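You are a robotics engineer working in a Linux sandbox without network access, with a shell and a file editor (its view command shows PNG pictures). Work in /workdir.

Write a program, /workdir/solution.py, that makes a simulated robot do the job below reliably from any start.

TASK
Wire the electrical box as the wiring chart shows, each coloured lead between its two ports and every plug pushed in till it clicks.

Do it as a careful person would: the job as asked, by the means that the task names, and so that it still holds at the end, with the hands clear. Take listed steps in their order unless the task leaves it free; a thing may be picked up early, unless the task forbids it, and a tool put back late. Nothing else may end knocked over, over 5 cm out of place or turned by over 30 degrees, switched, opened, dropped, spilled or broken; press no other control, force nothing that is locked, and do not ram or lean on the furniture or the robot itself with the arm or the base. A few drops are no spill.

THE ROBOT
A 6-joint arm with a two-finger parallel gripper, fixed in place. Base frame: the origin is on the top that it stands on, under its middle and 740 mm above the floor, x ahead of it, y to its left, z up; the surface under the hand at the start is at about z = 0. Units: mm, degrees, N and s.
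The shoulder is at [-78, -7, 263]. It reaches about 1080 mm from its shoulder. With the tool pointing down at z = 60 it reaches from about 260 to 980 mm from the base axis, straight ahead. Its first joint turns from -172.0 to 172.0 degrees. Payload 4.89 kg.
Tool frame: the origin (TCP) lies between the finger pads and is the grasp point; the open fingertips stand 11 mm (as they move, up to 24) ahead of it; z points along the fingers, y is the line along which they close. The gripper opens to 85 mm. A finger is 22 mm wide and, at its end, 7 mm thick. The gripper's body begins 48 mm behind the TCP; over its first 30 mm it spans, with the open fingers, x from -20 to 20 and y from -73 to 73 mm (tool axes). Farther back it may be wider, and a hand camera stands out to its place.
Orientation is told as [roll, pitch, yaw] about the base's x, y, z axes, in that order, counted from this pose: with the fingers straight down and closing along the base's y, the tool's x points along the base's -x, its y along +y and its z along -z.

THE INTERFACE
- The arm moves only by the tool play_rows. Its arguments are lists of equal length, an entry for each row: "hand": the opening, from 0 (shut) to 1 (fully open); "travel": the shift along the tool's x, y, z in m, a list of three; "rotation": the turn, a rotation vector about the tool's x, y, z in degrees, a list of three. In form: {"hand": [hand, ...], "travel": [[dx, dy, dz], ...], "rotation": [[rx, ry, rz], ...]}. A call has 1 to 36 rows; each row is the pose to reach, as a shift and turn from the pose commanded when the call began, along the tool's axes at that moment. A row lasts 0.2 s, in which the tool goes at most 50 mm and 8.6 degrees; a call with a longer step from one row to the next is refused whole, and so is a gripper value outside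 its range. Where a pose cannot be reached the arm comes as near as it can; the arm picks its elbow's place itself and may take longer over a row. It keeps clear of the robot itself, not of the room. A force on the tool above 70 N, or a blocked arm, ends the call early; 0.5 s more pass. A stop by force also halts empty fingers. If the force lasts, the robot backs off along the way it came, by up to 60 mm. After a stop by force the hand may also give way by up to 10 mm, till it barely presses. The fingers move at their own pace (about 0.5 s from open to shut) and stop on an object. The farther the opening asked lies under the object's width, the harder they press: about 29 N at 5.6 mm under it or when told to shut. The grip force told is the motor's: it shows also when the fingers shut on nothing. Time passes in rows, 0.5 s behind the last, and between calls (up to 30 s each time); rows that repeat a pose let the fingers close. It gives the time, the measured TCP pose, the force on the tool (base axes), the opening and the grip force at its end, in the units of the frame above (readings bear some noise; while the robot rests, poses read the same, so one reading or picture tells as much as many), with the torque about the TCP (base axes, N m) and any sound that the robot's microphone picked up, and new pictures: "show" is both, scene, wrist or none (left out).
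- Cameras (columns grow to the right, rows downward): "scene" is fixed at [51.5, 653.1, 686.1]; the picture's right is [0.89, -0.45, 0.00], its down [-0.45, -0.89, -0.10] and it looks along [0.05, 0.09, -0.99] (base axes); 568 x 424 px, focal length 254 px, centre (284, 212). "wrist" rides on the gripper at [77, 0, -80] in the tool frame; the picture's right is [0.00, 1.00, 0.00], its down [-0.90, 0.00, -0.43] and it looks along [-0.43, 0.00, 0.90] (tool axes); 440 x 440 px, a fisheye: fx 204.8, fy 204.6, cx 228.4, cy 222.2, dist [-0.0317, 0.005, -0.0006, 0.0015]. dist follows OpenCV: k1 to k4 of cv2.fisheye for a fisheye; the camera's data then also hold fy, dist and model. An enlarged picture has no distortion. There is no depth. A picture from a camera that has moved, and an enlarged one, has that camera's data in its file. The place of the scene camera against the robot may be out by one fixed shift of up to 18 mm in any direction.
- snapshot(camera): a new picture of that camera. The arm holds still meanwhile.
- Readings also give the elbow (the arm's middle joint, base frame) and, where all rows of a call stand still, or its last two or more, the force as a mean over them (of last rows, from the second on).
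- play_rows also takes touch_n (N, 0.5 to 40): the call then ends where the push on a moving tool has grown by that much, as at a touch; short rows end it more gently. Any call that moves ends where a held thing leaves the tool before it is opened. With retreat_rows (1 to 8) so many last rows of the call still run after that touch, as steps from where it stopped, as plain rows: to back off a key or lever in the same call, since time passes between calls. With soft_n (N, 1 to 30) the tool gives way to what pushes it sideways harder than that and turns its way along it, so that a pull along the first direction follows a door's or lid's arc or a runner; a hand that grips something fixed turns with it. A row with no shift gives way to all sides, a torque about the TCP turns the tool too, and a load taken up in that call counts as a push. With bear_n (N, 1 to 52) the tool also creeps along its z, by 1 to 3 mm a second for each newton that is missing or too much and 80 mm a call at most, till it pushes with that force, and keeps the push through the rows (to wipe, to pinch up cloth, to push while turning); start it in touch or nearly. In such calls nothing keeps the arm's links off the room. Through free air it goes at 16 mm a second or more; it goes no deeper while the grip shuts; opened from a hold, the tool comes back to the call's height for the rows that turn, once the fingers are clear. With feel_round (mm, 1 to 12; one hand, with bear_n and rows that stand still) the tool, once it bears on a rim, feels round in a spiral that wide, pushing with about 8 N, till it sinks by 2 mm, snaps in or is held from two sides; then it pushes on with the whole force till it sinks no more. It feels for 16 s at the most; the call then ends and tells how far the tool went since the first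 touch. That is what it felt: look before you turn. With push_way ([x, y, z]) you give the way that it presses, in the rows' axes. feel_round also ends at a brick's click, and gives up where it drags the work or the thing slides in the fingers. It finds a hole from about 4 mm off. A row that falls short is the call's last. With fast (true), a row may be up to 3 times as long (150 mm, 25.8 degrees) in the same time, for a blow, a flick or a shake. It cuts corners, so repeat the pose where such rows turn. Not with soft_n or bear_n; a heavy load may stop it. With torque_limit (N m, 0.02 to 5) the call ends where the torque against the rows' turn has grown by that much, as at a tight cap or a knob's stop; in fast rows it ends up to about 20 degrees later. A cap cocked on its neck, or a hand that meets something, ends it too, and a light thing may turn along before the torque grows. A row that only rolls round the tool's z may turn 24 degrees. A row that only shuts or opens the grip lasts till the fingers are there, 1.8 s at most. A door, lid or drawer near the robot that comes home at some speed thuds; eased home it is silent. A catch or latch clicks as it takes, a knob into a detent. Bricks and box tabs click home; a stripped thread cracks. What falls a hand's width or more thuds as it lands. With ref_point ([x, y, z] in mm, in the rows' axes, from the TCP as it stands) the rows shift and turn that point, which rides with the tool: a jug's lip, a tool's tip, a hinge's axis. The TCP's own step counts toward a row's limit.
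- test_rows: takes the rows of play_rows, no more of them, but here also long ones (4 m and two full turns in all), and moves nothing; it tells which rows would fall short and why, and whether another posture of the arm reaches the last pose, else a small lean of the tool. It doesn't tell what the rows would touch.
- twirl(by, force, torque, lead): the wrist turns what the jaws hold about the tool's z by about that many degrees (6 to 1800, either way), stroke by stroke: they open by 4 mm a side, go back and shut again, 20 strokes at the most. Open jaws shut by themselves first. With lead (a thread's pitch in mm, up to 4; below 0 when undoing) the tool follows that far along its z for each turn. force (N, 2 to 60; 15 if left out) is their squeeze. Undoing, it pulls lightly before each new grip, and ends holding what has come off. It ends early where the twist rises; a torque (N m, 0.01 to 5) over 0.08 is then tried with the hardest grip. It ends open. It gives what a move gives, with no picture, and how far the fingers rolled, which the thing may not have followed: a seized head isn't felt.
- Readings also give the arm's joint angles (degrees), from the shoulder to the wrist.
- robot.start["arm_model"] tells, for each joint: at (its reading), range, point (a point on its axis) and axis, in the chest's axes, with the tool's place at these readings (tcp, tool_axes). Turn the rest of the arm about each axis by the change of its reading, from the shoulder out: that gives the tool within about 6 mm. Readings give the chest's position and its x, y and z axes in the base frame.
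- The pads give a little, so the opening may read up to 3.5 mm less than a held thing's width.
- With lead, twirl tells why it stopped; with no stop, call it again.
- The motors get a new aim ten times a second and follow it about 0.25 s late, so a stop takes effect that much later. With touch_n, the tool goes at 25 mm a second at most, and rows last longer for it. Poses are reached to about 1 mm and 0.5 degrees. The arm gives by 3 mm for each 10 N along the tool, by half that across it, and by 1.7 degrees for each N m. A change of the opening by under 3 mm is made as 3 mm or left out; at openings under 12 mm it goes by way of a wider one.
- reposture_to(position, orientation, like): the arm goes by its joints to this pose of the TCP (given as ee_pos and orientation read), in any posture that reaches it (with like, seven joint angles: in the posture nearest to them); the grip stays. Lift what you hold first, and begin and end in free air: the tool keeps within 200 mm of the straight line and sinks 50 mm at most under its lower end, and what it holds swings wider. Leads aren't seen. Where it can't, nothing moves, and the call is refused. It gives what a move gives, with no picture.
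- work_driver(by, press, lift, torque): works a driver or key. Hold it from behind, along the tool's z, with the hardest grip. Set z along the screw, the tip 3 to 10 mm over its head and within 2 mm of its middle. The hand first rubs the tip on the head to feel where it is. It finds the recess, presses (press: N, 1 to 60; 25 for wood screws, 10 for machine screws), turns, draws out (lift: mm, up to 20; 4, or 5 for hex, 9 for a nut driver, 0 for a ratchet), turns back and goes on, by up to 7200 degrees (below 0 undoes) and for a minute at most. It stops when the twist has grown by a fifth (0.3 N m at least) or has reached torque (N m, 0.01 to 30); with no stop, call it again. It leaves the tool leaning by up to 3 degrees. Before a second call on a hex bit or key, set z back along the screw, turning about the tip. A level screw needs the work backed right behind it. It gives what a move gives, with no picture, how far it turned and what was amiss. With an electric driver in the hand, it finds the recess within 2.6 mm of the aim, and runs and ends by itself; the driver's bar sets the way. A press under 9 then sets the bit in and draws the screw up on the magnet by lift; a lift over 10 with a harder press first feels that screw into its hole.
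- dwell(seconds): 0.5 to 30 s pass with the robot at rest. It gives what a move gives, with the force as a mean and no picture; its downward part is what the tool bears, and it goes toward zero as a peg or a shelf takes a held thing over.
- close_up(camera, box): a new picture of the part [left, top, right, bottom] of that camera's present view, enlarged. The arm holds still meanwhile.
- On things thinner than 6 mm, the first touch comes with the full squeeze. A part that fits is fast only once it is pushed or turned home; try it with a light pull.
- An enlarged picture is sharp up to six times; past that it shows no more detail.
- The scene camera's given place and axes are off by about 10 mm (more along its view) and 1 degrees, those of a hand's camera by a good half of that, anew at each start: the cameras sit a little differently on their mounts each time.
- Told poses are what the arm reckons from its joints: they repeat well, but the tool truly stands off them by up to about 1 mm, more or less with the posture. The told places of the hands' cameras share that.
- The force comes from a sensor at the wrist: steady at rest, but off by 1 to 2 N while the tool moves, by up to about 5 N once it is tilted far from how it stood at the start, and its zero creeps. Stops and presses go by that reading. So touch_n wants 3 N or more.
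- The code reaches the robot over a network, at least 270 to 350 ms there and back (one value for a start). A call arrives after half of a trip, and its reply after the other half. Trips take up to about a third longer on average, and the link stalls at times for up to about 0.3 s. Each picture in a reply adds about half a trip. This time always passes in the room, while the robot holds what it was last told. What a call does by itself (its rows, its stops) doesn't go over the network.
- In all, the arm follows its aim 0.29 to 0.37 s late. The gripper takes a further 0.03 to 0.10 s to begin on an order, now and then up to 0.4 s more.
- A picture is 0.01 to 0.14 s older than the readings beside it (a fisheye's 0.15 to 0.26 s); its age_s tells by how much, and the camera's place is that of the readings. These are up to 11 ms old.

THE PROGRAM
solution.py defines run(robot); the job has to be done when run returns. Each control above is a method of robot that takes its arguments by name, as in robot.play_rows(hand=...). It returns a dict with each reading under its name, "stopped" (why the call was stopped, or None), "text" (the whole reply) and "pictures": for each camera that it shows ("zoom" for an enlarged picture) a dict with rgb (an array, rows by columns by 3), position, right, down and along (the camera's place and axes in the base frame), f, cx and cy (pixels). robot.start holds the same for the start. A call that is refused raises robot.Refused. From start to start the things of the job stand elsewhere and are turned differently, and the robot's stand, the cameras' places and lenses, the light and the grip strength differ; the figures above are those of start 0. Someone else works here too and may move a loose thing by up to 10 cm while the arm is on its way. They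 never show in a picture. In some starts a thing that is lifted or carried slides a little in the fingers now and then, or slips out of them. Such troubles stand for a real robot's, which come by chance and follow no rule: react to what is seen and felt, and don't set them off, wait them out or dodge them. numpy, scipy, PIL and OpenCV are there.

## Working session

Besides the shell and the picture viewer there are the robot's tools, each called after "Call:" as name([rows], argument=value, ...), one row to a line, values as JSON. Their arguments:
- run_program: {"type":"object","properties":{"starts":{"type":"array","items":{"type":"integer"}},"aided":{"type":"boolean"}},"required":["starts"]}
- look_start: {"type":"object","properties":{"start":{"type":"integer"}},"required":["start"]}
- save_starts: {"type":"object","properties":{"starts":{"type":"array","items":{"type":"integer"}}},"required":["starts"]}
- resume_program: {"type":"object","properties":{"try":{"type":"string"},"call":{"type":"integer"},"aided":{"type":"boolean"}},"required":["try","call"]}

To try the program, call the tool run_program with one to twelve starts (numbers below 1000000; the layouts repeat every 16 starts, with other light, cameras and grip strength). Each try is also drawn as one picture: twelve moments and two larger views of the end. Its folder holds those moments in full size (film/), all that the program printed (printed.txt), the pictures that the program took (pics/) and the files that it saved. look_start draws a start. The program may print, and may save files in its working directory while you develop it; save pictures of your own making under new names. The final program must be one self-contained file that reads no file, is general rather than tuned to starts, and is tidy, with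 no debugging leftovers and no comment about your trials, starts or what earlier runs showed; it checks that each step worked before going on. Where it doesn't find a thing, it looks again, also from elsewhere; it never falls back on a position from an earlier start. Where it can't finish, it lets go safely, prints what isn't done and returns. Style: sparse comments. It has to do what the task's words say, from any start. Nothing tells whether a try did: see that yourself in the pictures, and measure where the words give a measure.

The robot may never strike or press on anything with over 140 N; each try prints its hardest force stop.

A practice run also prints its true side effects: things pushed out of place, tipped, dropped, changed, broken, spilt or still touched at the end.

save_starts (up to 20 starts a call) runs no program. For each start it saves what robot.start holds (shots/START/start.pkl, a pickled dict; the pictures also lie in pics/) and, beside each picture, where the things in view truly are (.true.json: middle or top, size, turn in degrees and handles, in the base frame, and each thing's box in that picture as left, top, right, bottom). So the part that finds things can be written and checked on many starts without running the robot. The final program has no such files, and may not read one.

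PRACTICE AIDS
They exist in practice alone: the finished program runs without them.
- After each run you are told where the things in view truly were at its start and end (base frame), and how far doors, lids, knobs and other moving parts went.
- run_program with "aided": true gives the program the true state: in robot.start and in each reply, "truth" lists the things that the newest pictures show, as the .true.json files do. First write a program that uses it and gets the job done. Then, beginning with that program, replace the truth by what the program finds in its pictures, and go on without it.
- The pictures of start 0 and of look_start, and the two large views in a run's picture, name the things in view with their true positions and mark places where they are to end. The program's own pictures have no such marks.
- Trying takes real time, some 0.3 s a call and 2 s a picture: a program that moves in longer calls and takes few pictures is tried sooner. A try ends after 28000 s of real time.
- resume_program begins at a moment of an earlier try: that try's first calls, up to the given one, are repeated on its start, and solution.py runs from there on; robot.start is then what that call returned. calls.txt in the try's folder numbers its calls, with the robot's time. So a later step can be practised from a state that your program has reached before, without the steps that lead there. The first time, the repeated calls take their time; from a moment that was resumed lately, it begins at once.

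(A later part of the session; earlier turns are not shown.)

View /workdir/v/t.png

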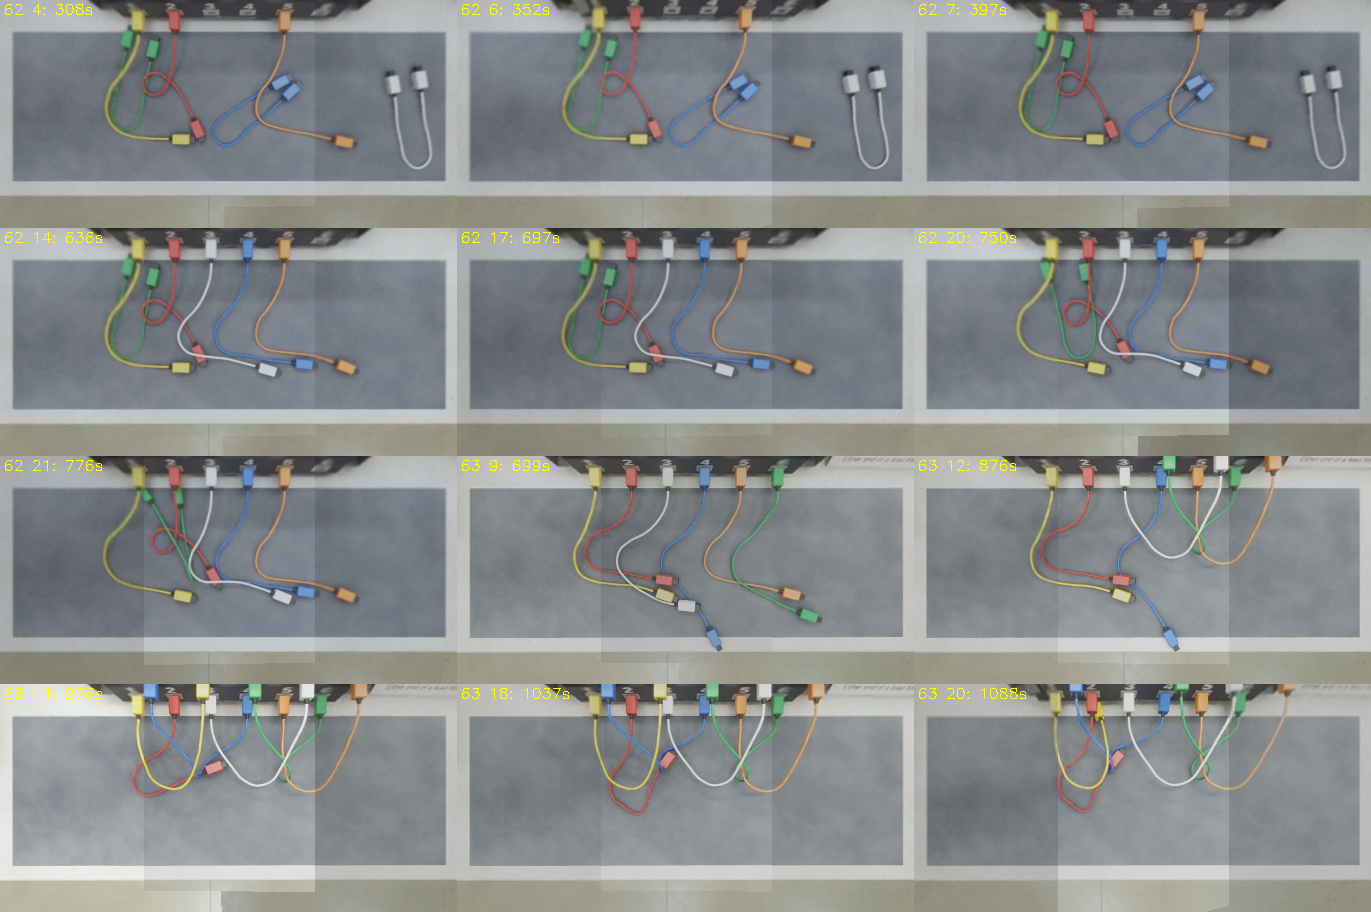

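```bash
cd /workdir && wc -l src/*.py && cat src/a_base.py src/b_arm.py
```

```text
  163 src/a_base.py
  239 src/b_arm.py
  133 src/c_bench.py
  228 src/d_plugs.py
   53 src/e_chart.py
  151 src/f_table.py
  579 src/g_job.py
   37 src/x_collect.py
   27 src/x_feel.py
   23 src/x_force.py
   33 src/x_hang.py
   31 src/x_hang2.py
   23 src/x_t.py
    2 src/x_under.py
   11 src/y_resume.py
   31 src/z_debug.py
 1764 total
"""Wires the electrical box: reads the chart, then plugs each lead into its two ports.

Work is done in a bench frame: origin on the table under the middle of the port face,
x into the box, y to the left, z up. A pose is (x, y, z, heading, tilt, roll), in mm and degrees.
"""
import collections
import functools
import itertools
import math

import cv2
import numpy as np
from numpy.lib.stride_tricks import sliding_window_view
from scipy.optimize import least_squares, linear_sum_assignment
from scipy.sparse.csgraph import dijkstra
from scipy.spatial.transform import Rotation as Rot

COLOURS = ("red", "orange", "yellow", "green", "blue", "white")
WHITE = COLOURS.index("white")
HUES = np.array([4.0, 36.0, 54.0, 146.0, -150.0])
PORT_NAMES = ("1", "2", "3", "4", "5", "6", "COMP", "FAN", "PUMP", "VALVE", "FLOW", "ALARM")
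PORTS = np.array([[0.0, pitch * (2.5 - i), z] for pitch, z in ((64, 40), (76, 106)) for i in range(6)])
MAT_HALF = (145.0, 420.0)
MAT_MIDDLE = -165.0
TABLE_EDGE = -340.0
BODY = np.array([16.0, 9.0, 7.0])
NOSE = np.array([5.0, 5.4, 3.4])
LEAD_LENGTH = 300.0
FINGER_TIP = 23.5
FINGER_HALF = 11.0
FULL_OPEN = 85.0
TILT = 35.0
DOWN = np.diag([-1.0, 1.0, -1.0])
UP = np.array([0.0, 0.0, 1.0])


class Trouble(Exception):
    """A step did not work; the caller looks again and decides anew."""


def unit(v):
    return v / np.linalg.norm(v, axis=-1, keepdims=True)


def wrap(angle):
    return (angle + 180.0) % 360.0 - 180.0


def ahead(heading):
    return np.array([math.cos(math.radians(heading)), math.sin(math.radians(heading)), 0.0])


def turn(angles):
    """Axes (forward, left, up) for rows of (heading, tilt, roll); tilt lifts the front."""
    a = np.asarray(angles, float)
    return Rot.from_euler("ZXY", np.stack([a[..., 0], a[..., 2], -a[..., 1]], -1), degrees=True).as_matrix()


def angles_of(axes):
    heading, roll, dip = Rot.from_matrix(axes).as_euler("ZXY", degrees=True)
    return np.array([heading, -dip, roll])


def tool_axes(pose):
    return turn(np.asarray(pose, float)[..., 3:]) @ DOWN


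def ramp(values, low, high):
    return np.clip((values - low) / (high - low), 0, 1)


def pose_at(point, heading=0.0, tilt=0.0, roll=0.0):
    return np.array([*point, heading, tilt, roll], float)


def shifted(pose, by):
    return np.concatenate([pose[:3] + by, pose[3:]])


def compose(pose, local):
    axes = turn(pose[3:])
    return np.concatenate([pose[:3] + axes @ local[:3], angles_of(axes @ turn(local[3:]))])


def inverse(pose):
    axes = turn(pose[3:]).T
    return np.concatenate([-axes @ pose[:3], angles_of(axes)])


def raised(pose, height):
    return shifted(pose, UP * max(0.0, height - pose[2]))


def grid(origin, along_u, along_v, width, height):
    u, v = np.meshgrid(np.arange(width), np.arange(height))
    return np.asarray(origin, float) + u[..., None] * np.asarray(along_u) + v[..., None] * np.asarray(along_v)


def pixels(image, uv):
    """Bilinear values of an image at any array of pixel positions."""
    flat = np.ascontiguousarray(uv, np.float32).reshape(-1, 2)
    padded = np.concatenate([flat, np.zeros((-len(flat) % 512, 2), np.float32)]).reshape(-1, 512, 2)
    out = cv2.remap(image, padded, None, cv2.INTER_LINEAR, borderMode=cv2.BORDER_REPLICATE)
    return out.reshape(-1, *image.shape[2:])[:len(flat)].reshape(*uv.shape[:-1], *image.shape[2:])


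class Block:
    """A box that the arm has to stay out of."""

    def __init__(self, low, high, pose=(0, 0, 0, 0, 0, 0)):
        self.low, self.high = np.array(low, float), np.array(high, float)
        self.place, self.axes = np.array(pose[:3], float), turn(pose[3:])

    def distance(self, points):
        local = (points - self.place) @ self.axes
        return np.linalg.norm(np.maximum(np.maximum(self.low - local, local - self.high), 0), axis=-1)


class Frame:
    """Where the bench lies in the robot's base frame."""

    def __init__(self, x=0.0, y=0.0, z=0.0, heading=0.0):
        self.values = np.array([x, y, z, heading], float)
        self.origin = self.values[:3]
        self.axes = turn([heading, 0, 0])


class View:
    """A picture with its camera, in a given frame and with a correction of the camera's mount."""

    def __init__(self, picture, frame, mount=None):
        self.picture = picture
        self.rgb = picture.get("rgb")
        axes = np.stack([picture["right"], picture["down"], picture["along"]], 1).astype(float)
        place = np.array(picture["position"], float)
        if mount is not None:
            place = place + axes @ mount[:3]
            axes = axes @ Rot.from_rotvec(mount[3:], degrees=True).as_matrix()
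        self.place = frame.axes.T @ (place - frame.origin)
        self.axes = frame.axes.T @ axes
        self.focal = np.array([picture["f"], picture.get("fy", picture["f"])], float)
        self.centre = np.array([picture["cx"], picture["cy"]], float)
        self.dist = picture["dist"] if picture.get("model") == "fisheye" else None

    def project(self, points):
        p = (np.asarray(points, float) - self.place) @ self.axes
        if self.dist is None:
            return self.centre + self.focal * p[..., :2] / np.maximum(p[..., 2:], 1.0)
        radius = np.linalg.norm(p[..., :2], axis=-1, keepdims=True) + 1e-9
        angle = np.arctan2(radius, p[..., 2:])
        bent = angle * np.polyval([*self.dist[::-1], 1.0], angle ** 2)
        return self.centre + self.focal * p[..., :2] * bent / radius

    def sees(self, points, margin=2.0):
        uv = self.project(points)
        size = np.array(self.rgb.shape[1::-1])
        seen = np.all((uv > margin) & (uv < size - 1 - margin), -1) & ((points - self.place) @ self.axes[:, 2] > 20)
        if self.dist is not None:
            seen &= np.linalg.norm(uv - self.centre, axis=-1) < 0.48 * size[0]
        return seen

    def sample(self, points, image=None):
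        return pixels(self.rgb if image is None else image, self.project(points))


# ---------------------------------------------------------------- the arm

HOME = np.array([-170.0, 0.0, 220.0, 0.0, 10.0, 0.0])


def hand_spheres(opening):
    """Rows of (x, y, z, radius) in tool axes that cover the hand behind the pads."""
    half = opening / 2
    rows = [(0, 0, -78, 24), (0, 0, -115, 40), (0, 0, -150, 40), (0, 0, -190, 42),
            (84, 0, -92, 24), (55, 0, -115, 10), (-43, 0, -98, 18), (-43, 0, -116, 18)]
    for side, x in itertools.product((-1, 1), (-8, 8)):
        rows += [(0.5 * x, side * (half + 7), -2, 8), (x, side * (half + 12), -20, 12),
                 (x, side * (half + 24), -27, 11), (x, side * (half / 2 + 39), -48, 12),
                 (x, side * (half / 4 + 55), -70, 13), (x, side * 28, -76, 14)]
    return np.array(rows, float)


class Arm:
    """Moves the tool along checked paths and takes pictures with the wrist camera."""

    def __init__(self, robot):
        self.robot = robot
        self.reading = robot.start
        self.frame = Frame()
        self.mount = np.zeros(6)
        self.opening = min(FULL_OPEN, robot.start["grip_width"])
        self.aim = self.measured()
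        self.heard = ""
        self.solids = []
        self.lens = {k: v for k, v in robot.start["pictures"]["wrist"].items() if k != "rgb"}
        self.size = robot.start["pictures"]["wrist"]["rgb"].shape[0]
        camera = View(self.lens, self.frame)
        self.camera_place = self.aim[1].T @ (camera.place - self.aim[0])
        self.camera_axes = self.aim[1].T @ camera.axes
        self._measure_links(robot.start)

    def _measure_links(self, start):
        model = start["arm_model"]
        base, shoulder, _, elbow, wrist1, wrist2, flange = np.array(model["point"]) + start["chest position"]
        side, tool = np.array(model["axis"][1]), np.array(model["axis"][6])
        wrist3 = flange - tool * ((flange - wrist2) @ tool)
        self.base = base
        self.upper = np.linalg.norm(np.cross(elbow - shoulder, side))
        self.fore = np.linalg.norm(np.cross(wrist1 - elbow, side))
        self.offsets = [(p - base) @ side for p in (shoulder, elbow, wrist3)]
        self.wrist = np.linalg.norm(wrist3 - wrist2)
        self.tool = np.linalg.norm(np.array(model["tcp"]) + start["chest position"] - wrist3)
        self.ranges = np.array(model["range"], float)

    def measured(self):
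        angles = Rot.from_euler("xyz", self.reading["orientation"], degrees=True)
        return np.array(self.reading["ee_pos"], float), angles.as_matrix() @ DOWN

    def to_base(self, poses):
        return np.asarray(poses)[..., :3] @ self.frame.axes.T + self.frame.origin, self.frame.axes @ tool_axes(poses)

    def to_bench(self, place, axes):
        return self.unwound(np.concatenate([self.frame.axes.T @ (place - self.frame.origin),
                                            angles_of(self.frame.axes.T @ axes @ DOWN)]))

    @property
    def pose(self):
        return self.to_bench(*self.measured())

    @property
    def width(self):
        return self.reading["grip_width"]

    @property
    def force(self):
        return self.frame.axes.T @ np.array(self.reading.get("mean force", self.reading["ft_force"]), float)

    def solve(self, poses):
        """Inverse kinematics in the start's posture: joint angles and spheres along the links."""
        place, axes = self.to_base(np.atleast_2d(poses))
        along = axes[:, :, 2]
        wrist3 = place - self.tool * along
        out = wrist3 - self.base
        swing = np.arctan2(out[:, 1], out[:, 0]) - np.arcsin(np.clip(self.offsets[2] / np.hypot(*out[:, :2].T), -1, 1))
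        radial = np.stack([np.cos(swing), np.sin(swing), 0 * swing], 1)
        side = np.cross(UP, radial)
        link = unit(np.cross(along, side))
        wrist2 = wrist3 - self.wrist * link
        reach, rise = np.sum((wrist2 - self.base) * radial, 1), wrist2[:, 2] - self.base[2]
        cosine = (reach ** 2 + rise ** 2 - self.upper ** 2 - self.fore ** 2) / (2 * self.upper * self.fore)
        bend = np.arccos(np.clip(cosine, -1, 1))
        lean = np.arctan2(reach, rise) - np.arctan2(self.fore * np.sin(bend), self.upper + self.fore * np.cos(bend))
        roll = np.arctan2(np.sum(along * np.cross(link, -axes[:, :, 0]), 1), np.sum(link * -axes[:, :, 0], 1))
        elbow = self.base + self.upper * (radial * np.sin(lean)[:, None] + UP * np.cos(lean)[:, None])
        wrist1 = wrist2 - side * (self.offsets[2] - self.offsets[1])
        centres = [wrist3, wrist3 - 15 * along, wrist2, wrist2 - 15 * link, wrist1, wrist1 - 15 * side,
                   (wrist1 + wrist2) / 2] + [wrist1 + t * (elbow - wrist1) for t in (0.15, 0.3, 0.45, 0.6)]
        centres = (np.stack(centres, 1) - self.frame.origin) @ self.frame.axes
        return np.degrees(np.stack([swing, lean, bend, roll], 1)), centres

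    def unwound(self, pose):
        """The same pose, with its heading counted so that the last joint stays within its range."""
        pose = np.array(pose, float)
        swing, _, _, roll = self.solve(pose)[0][0]
        straight = swing - roll - self.frame.values[3]
        pose[3] = straight + wrap(pose[3] - straight)
        return pose

    def within_joints(self, poses):
        joints = self.solve(poses)[0]
        limits = self.ranges[[0, 1, 3, 6]] + [[2, -2], [2, -2], [10, 0], [2, -2]]
        return bool(np.all(joints > limits[:, 0]) and np.all(joints < limits[:, 1]))

    def clearance(self, poses, opening, tips=False, table=True, also=()):
        """The least distance of the links and the hand, with or without its fingertips, from solids and table."""
        poses = np.atleast_2d(poses)
        links, hand = self.solve(poses)[1], hand_spheres(opening)
        if tips:
            hand = np.concatenate([hand, [(x, y * (opening / 2 + 3), z, 6) for x in (-6, 6) for y in (-1, 1) for z in (8, 18)]])
        centres = np.concatenate([poses[:, None, :3] + hand[:, :3] @ tool_axes(poses).transpose(0, 2, 1), links], 1)
        radii = np.concatenate([hand[:, 3], np.full(links.shape[1], 58.0)])
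        gaps = [solid.distance(centres) for solid in [*self.solids, *also]] + [centres[..., 2] + 1e3 * (not table)]
        return float(np.min(np.array(gaps) - radii))

    def line(self, start, poses, step, swing=7.0, ease=1):
        """Rows through the poses; running means over so many rows ease the ends and the corners."""
        points = np.array([start] + [self.unwound(p) for p in poses])
        change = np.diff(points, axis=0)
        cost = np.maximum(np.linalg.norm(change[:, :3], axis=1) / step, np.linalg.norm(change[:, 3:], axis=1) / swing)
        knots = np.concatenate([[0], np.cumsum(cost + 1e-6)])
        count = math.ceil(knots[-1])
        window = np.ones(ease if count > 2 else 1)
        window = np.convolve(window, window) if ease > 3 else window
        at = np.arange(2 - len(window), count + len(window)) / count * knots[-1]
        return np.stack([np.convolve(np.interp(at, knots, column), window / window.sum(), "valid") for column in points.T], 1)

    def _relative(self, rows, opening):
        place, axes = self.to_base(rows)
        turns = Rot.from_matrix(self.aim[1].T @ axes).as_rotvec(degrees=True)
        for last, this in zip(turns, turns[1:]):
            if np.linalg.norm(this - last) > 200:
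                this -= 360 * unit(this)
        return dict(hand=[float(np.clip(opening / FULL_OPEN, 0, 1))] * len(rows),
                    travel=((place - self.aim[0]) @ self.aim[1] / 1000).tolist(), rotation=turns.tolist())

    def reaches(self, poses):
        """Asks the robot whether it can go through the poses without meeting itself."""
        if not self.within_joints(poses):
            return False
        rows = [self.to_bench(*self.aim)]
        for pose in poses:
            change = self.unwound(pose) - rows[-1]
            parts = 1 + int(abs(change[3]) // 80)
            rows += [rows[-1] + change * (k + 1) / parts for k in range(parts)]
        try:
            return "fall short" not in self.robot.test_rows(**self._relative(np.array(rows[1:]), self.opening))["text"]
        except self.robot.Refused:
            return False

    def route(self, goal, opening, then=(), heights=(150, 230, 90, 300)):
        """A clear way to a pose over the leads, from where further poses can be reached too; or None."""
        start = self.to_bench(*self.aim)
        margin = min(12.0, self.clearance([start, goal], opening, True) - 1.0)
        if not self.within_joints([goal, *then]) or self.clearance(goal, opening, True) < 5:
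            return None
        ways = [[raised(start, height), raised(goal, height), goal] for height in heights]
        ways.insert(0 if np.linalg.norm(goal[:3] - start[:3]) < 60 else 1, [goal])
        upright = pose_at(raised(start, 230)[:3], start[3])
        ways += [[raised(start, 150), HOME, raised(goal, 150), goal], [upright, HOME, raised(goal, 150), goal], [HOME, goal]]
        clear = (way for way in ways if self.clearance(self.line(start, way, 15.0), opening, True) > margin)
        return next((way for way in itertools.islice(clear, 4 if then else 8) if self.reaches([*way, *then])), None)

    def travel(self, goal, opening, **options):
        way = self.route(goal, opening, **options)
        return way is not None and not self.follow(way, opening=opening, rest=2)

    def _play(self, rows, **options):
        self.reading = self.robot.play_rows(**self._relative(rows, self.opening), **options)
        text = self.reading["text"]
        self.heard += " ".join(line for line in text.splitlines() if line.startswith("heard"))
        stopped = self.reading["stopped"] or ("out of reach" if "out of reach" in text else None)
        self.aim = self.measured() if stopped or "bear_n" in options else self.to_base(rows[-1])
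        return stopped

    def follow(self, poses, step=45.0, ease=2, opening=None, rest=0, **options):
        """Goes through the poses; returns why it was stopped, or None."""
        if opening is not None:
            self.opening = opening
        rows = self.line(self.to_bench(*self.aim), poses, step, ease=ease)
        rows = np.concatenate([rows, np.repeat(rows[-1:], rest, 0)])
        while len(rows):
            count = min(36, len(rows))
            while abs(rows[count - 1, 3] - rows[0, 3]) > 140:
                count -= 1
            stopped = self._play(rows[:count], **options)
            if stopped:
                return stopped
            rows = rows[count:]
        return None

    def go(self, poses, **options):
        stopped = self.follow(poses, **options)
        if stopped:
            raise Trouble(stopped)

    def settle(self, pose, tolerance=0.35):
        """Takes out what is left between the tool and a pose that it has just been sent to."""
        for _ in range(2):
            error = self.pose - self.unwound(pose)
            if np.linalg.norm(error[:3]) < tolerance and np.abs(error[3:]).max() < 0.4:
                break
            self.aim = self.measured()
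            self.go([pose], rest=2)

    def grip(self, opening):
        self.opening = opening
        self._play(np.repeat([self.to_bench(*self.aim)], 3, 0))

    def press(self, way, force, rows=5, **options):
        """Stands still and bears with the force along a way given in the bench frame."""
        way = self.aim[1].T @ self.frame.axes @ way
        return self._play(np.repeat([self.to_bench(*self.aim)], rows, 0), bear_n=force, push_way=way.tolist(), **options)

    def camera(self, pose=None):
        """The wrist camera at a pose, without a picture."""
        place, axes = self.measured() if pose is None else self.to_base(pose)
        right, down, along = (axes @ self.camera_axes).T
        lens = dict(self.lens, position=place + axes @ self.camera_place, right=right, down=down, along=along)
        return View(lens, self.frame, self.mount)

    def snapshot(self):
        return View(self.robot.snapshot(camera="wrist")["pictures"]["wrist"], self.frame, self.mount)

    def look(self, points, margin=4.0):
        """An enlarged wrist picture that takes in the points; the arm is at rest and free."""
        uv = self.camera().project(points).reshape(-1, 2)
        low, high = uv.min(0), uv.max(0)
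        half = float(np.clip((high - low).max() / 2 + margin, self.size / 12, self.size * 0.3))
        u, v = np.clip((low + high) / 2, half, self.size - half)
        reply = self.robot.close_up(camera="wrist", box=[int(u - half), int(v - half), int(u + half), int(v + half)])
        self.aim = self.measured()
        return View(reply["pictures"]["zoom"], self.frame, self.mount)
```

```bash
cd /workdir && cat src/f_table.py
```

```text
# ---------------------------------------------------------------- the leads on the table, and where to take hold

MAP = grid([TABLE_EDGE + 10, -480, 3], [1, 0, 0], [0, 1, 0], 330, 960)
NEAR = grid([-45, -30, 0], [1, 0, 0], [0, 1, 0], 91, 61)
GRASP_OPENING = 28.0


def band(points, width):
    """The cells of the map along a line through points on the table."""
    cells = np.zeros(MAP.shape[:2], np.uint8)
    cv2.polylines(cells, [(np.array(points)[:, :2] - MAP[0, 0, :2]).round().astype(np.int32)], False, 1, width)
    return cells > 0


def without_specks(mask):
    """Where leads cross, their colours mix into specks of a third."""
    _, pieces, stats, _ = cv2.connectedComponentsWithStats(cv2.medianBlur(mask.astype(np.uint8), 3))
    return (pieces > 0) & (stats[pieces, 4] > 80)


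class Table:
    """The loose plugs, and a map of the cords, from pictures taken at one place above the mat."""

    def __init__(self, sights, spans, wanted, seated, solids, doubt):
        self.sights = sights
        found = [plug for sight, (low, high) in zip(sights, spans) for colour in np.flatnonzero(wanted)
                 for plug in find_plugs(sight, colour, (TABLE_EDGE + 5, low), (70, high), seated, solids)]
        found = [plug for plug in distinct(found) if plug.score > (0.6 if plug.colour == WHITE else 0.4)]
        found.sort(key=lambda plug: doubt(plug) - plug.score)
        self.plugs = [plug for colour, count in enumerate(wanted) for plug in [p for p in found if p.colour == colour][:count]]
        masks = np.max([sight.leads(MAP) * sight.cores(MAP) for sight in sights], 0) > 0.5
        self.masks = np.array([without_specks(mask) for mask in masks])

    def sight_of(self, plug):
        return min(self.sights, key=lambda sight: np.linalg.norm(sight.view.project(plug.place) - len(sight.light) / 2))

    def others(self, plug):
        return [other for other in self.plugs if np.linalg.norm(other.place - plug.place) > 14]

    def partner(self, plug):
        return next((other for other in self.others(plug) if other.colour == plug.colour), None)

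    def breaks(self, colour, other):
        """How often the other lead interrupts this one in the pictures, by lying over it."""
        own = self.masks[colour].astype(np.uint8)
        for plug in self.plugs:
            if plug.colour == colour:
                own |= band(plug.points([[-12, 0, 0], [-27, 0, 0]]), 5)
        _, pieces, stats, _ = cv2.connectedComponentsWithStats(own)
        joined = cv2.connectedComponents(own | cv2.dilate(self.masks[other].astype(np.uint8), np.ones((7, 7))))[1]
        groups = [joined[pieces == k][0] for k in np.flatnonzero(stats[:, 4] > 30)[1:]]
        return len(groups) - len(set(groups))

    def meet(self, colour, other):
        """Whether two leads touch or cross."""
        grown = cv2.dilate(self.masks[other].astype(np.uint8), np.ones((8, 8))) > 0
        return np.sum(grown & self.masks[colour] & (MAP[..., 0] < -50)) > 6

    def litter(self, colours, points, width):
        """The area of these leads, in square centimetres, along a line on the table."""
        return float(self.masks[:, band(points, width)][list(colours)].any(0).sum()) / 100

    def cord_holds(self, colour, anchor):
        """Clear, straight places of a cord as (point, heading towards its loose end, length from the anchor); best first."""
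        own = self.masks[colour].astype(np.uint8)
        bodies = cv2.morphologyEx(own, cv2.MORPH_OPEN, np.ones((12, 12)))
        room = cv2.distanceTransform(1 - (bodies | np.delete(self.masks, colour, 0).any(0)), cv2.DIST_L2, 3)
        cells = MAP[own > 0]
        if len(cells) < 60:
            return []
        picked = np.unique(cells // 7, axis=0, return_index=True)[1]
        points, room = cells[picked], room[own > 0][picked]
        gaps = np.linalg.norm(points[:, None] - points, axis=2)
        start = np.linalg.norm(points - ([MAT_MIDDLE, 0, 0] if anchor is None else anchor), axis=1)
        lengths = start.min() + dijkstra(gaps * (gaps < 35), indices=start.argmin())
        holds = []
        for k in np.flatnonzero((room > 13) & np.isfinite(lengths)):
            near = cells[np.linalg.norm(cells - points[k], axis=1) < 18]
            _, spread, axes = np.linalg.svd(near - near.mean(0), full_matrices=False)
            if len(near) > 60 and spread[1] < 0.35 * spread[0] and (anchor is None or 130 < lengths[k] < LEAD_LENGTH):
                onward = (points - points[k])[gaps[k] < 18] @ axes[0] @ (lengths[gaps[k] < 18] - lengths[k])
                way = axes[0] * math.copysign(1, onward)
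                worth = min(room[k], 24) + (-0.05 if anchor is None else 0.15) * lengths[k]
                holds.append((worth, near.mean(0), math.degrees(math.atan2(way[1], way[0])), lengths[k]))
        return [hold[1:] for hold in sorted(holds, key=lambda hold: -hold[0])]


class Grasp:
    """A way to take a plug: the tool's lean, its turn, how far forward, and how high the fingertips stay."""

    def __init__(self, tilt, roll, flip, along, low):
        self.lean, self.along, self.low = (flip, tilt, roll), along, low

    def cost(self, direct):
        """Leaning back suits plugging in; for a plug that has to be laid down again, upright is best."""
        flip, tilt, roll = self.lean
        leaning = abs(abs(tilt) - TILT) / 40 + flip / 180 if direct else 2.0 + abs(tilt) / 40 + flip / 400
        return leaning + abs(roll) / 15 + abs(self.along + 1.5) / 16 + self.low / 20

    def local(self, plug, level=False):
        """The tool in the plug's axes; with level, as it is once the pads have squared the plug up."""
        flip, tilt, roll = self.lean
        pose = pose_at((0, 0, 0), flip, tilt, 0 if level else roll)
        across, closing, along = tool_axes(pose).T
        height = self.low + FINGER_HALF * abs(across[2]) + 18 * abs(closing[2]) - plug.half_height
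        return shifted(pose, [self.along, 0, height] + 0.1 * tilt * ahead(flip) - FINGER_TIP * along)

    def pose(self, plug):
        """The tool on the bench, raised where a fingertip would meet the table."""
        pose = compose(plug.upright, self.local(plug))
        across, closing, along = tool_axes(pose).T
        lowest = pose[2] + FINGER_TIP * along[2] - FINGER_HALF * abs(across[2]) - 18 * abs(closing[2])
        return shifted(pose, UP * max(0.0, 1.0 - lowest))

    def obstruction(self, plug, around):
        """How much lies where the fingers would come down and close."""
        cords, bodies, cover = around
        pose = self.local(plug, True)
        across, _, along = tool_axes(pose).T
        x, y = NEAR[..., 0], np.abs(NEAR[..., 1])

        def under(height):
            offset = np.stack([x, 0 * x, 0 * x + height - plug.half_height], -1) - pose[:3]
            return (np.abs(offset @ across) < FINGER_HALF + 1.5) & (offset @ along < FINGER_TIP + 0.5)
        swept = (y > plug.half_width) & (y < GRASP_OPENING / 2 + 9)
        low, high = under(4.2) * (self.low < 4.2), under(8) | under(13)
        return float(np.sum(swept * (cords * (low / 12 + high / 250) + bodies * high / 8) + cover * high / 3))


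PLUGGING_GRASPS = [Grasp(sign * back, 0, flip, along, low) for sign, flip in ((1, 0), (-1, 180))
                   for back in (35, 29, 41, 52) for along in (-1.5, -6) for low in (1.5, 5.2)]
GRASPS = PLUGGING_GRASPS + [Grasp(*values) for values in itertools.product(
    (15, 0, -15), (0, -10, 10, -20, 20), (0, 180), (0, -13, 13), (1.5, 5.2))]
GRASPS += [Grasp(-sign * 30, 0, flip, along, low) for sign, flip in ((1, 0), (-1, 180)) for along in (0, 13) for low in (1.5, 5.2)]


def surroundings(plug, sight, others, plugged):
    """Maps round a plug, in its axes: cords beside it, higher things beside it, and cords over it."""
    ground = plug.place * [1, 1, 0] + NEAR @ turn([plug.heading, 0, 0]).T
    cords = sight.leads(ground + 3 * UP, [plug]).max(0)
    high = sight.leads(ground + 11 * UP, [plug])
    bodies = cv2.morphologyEx(high.max(0), cv2.MORPH_OPEN, np.ones((10, 10)))
    bodies = np.maximum(bodies, 0.3 * high[plugged].max(0, initial=0) * (ground[..., 0] > -135))
    for other in others:
        local = (ground + other.place[2] * UP - other.place) @ other.axes
        bodies = np.maximum(bodies, (np.abs(local[..., 0] - 2) < 24) & (np.abs(local[..., 1]) < BODY[1]))
    on_top = sight.leads(ground + (plug.place[2] + plug.half_height + 2) * UP)
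    strange = np.delete(on_top, plug.colour, 0).max(0) * (on_top[plug.colour] < 0.3)
    return cords, bodies, cv2.erode(strange, np.ones((2, 2))) * (np.abs(NEAR[..., 0]) < 15) * (np.abs(NEAR[..., 1]) < 6)
```

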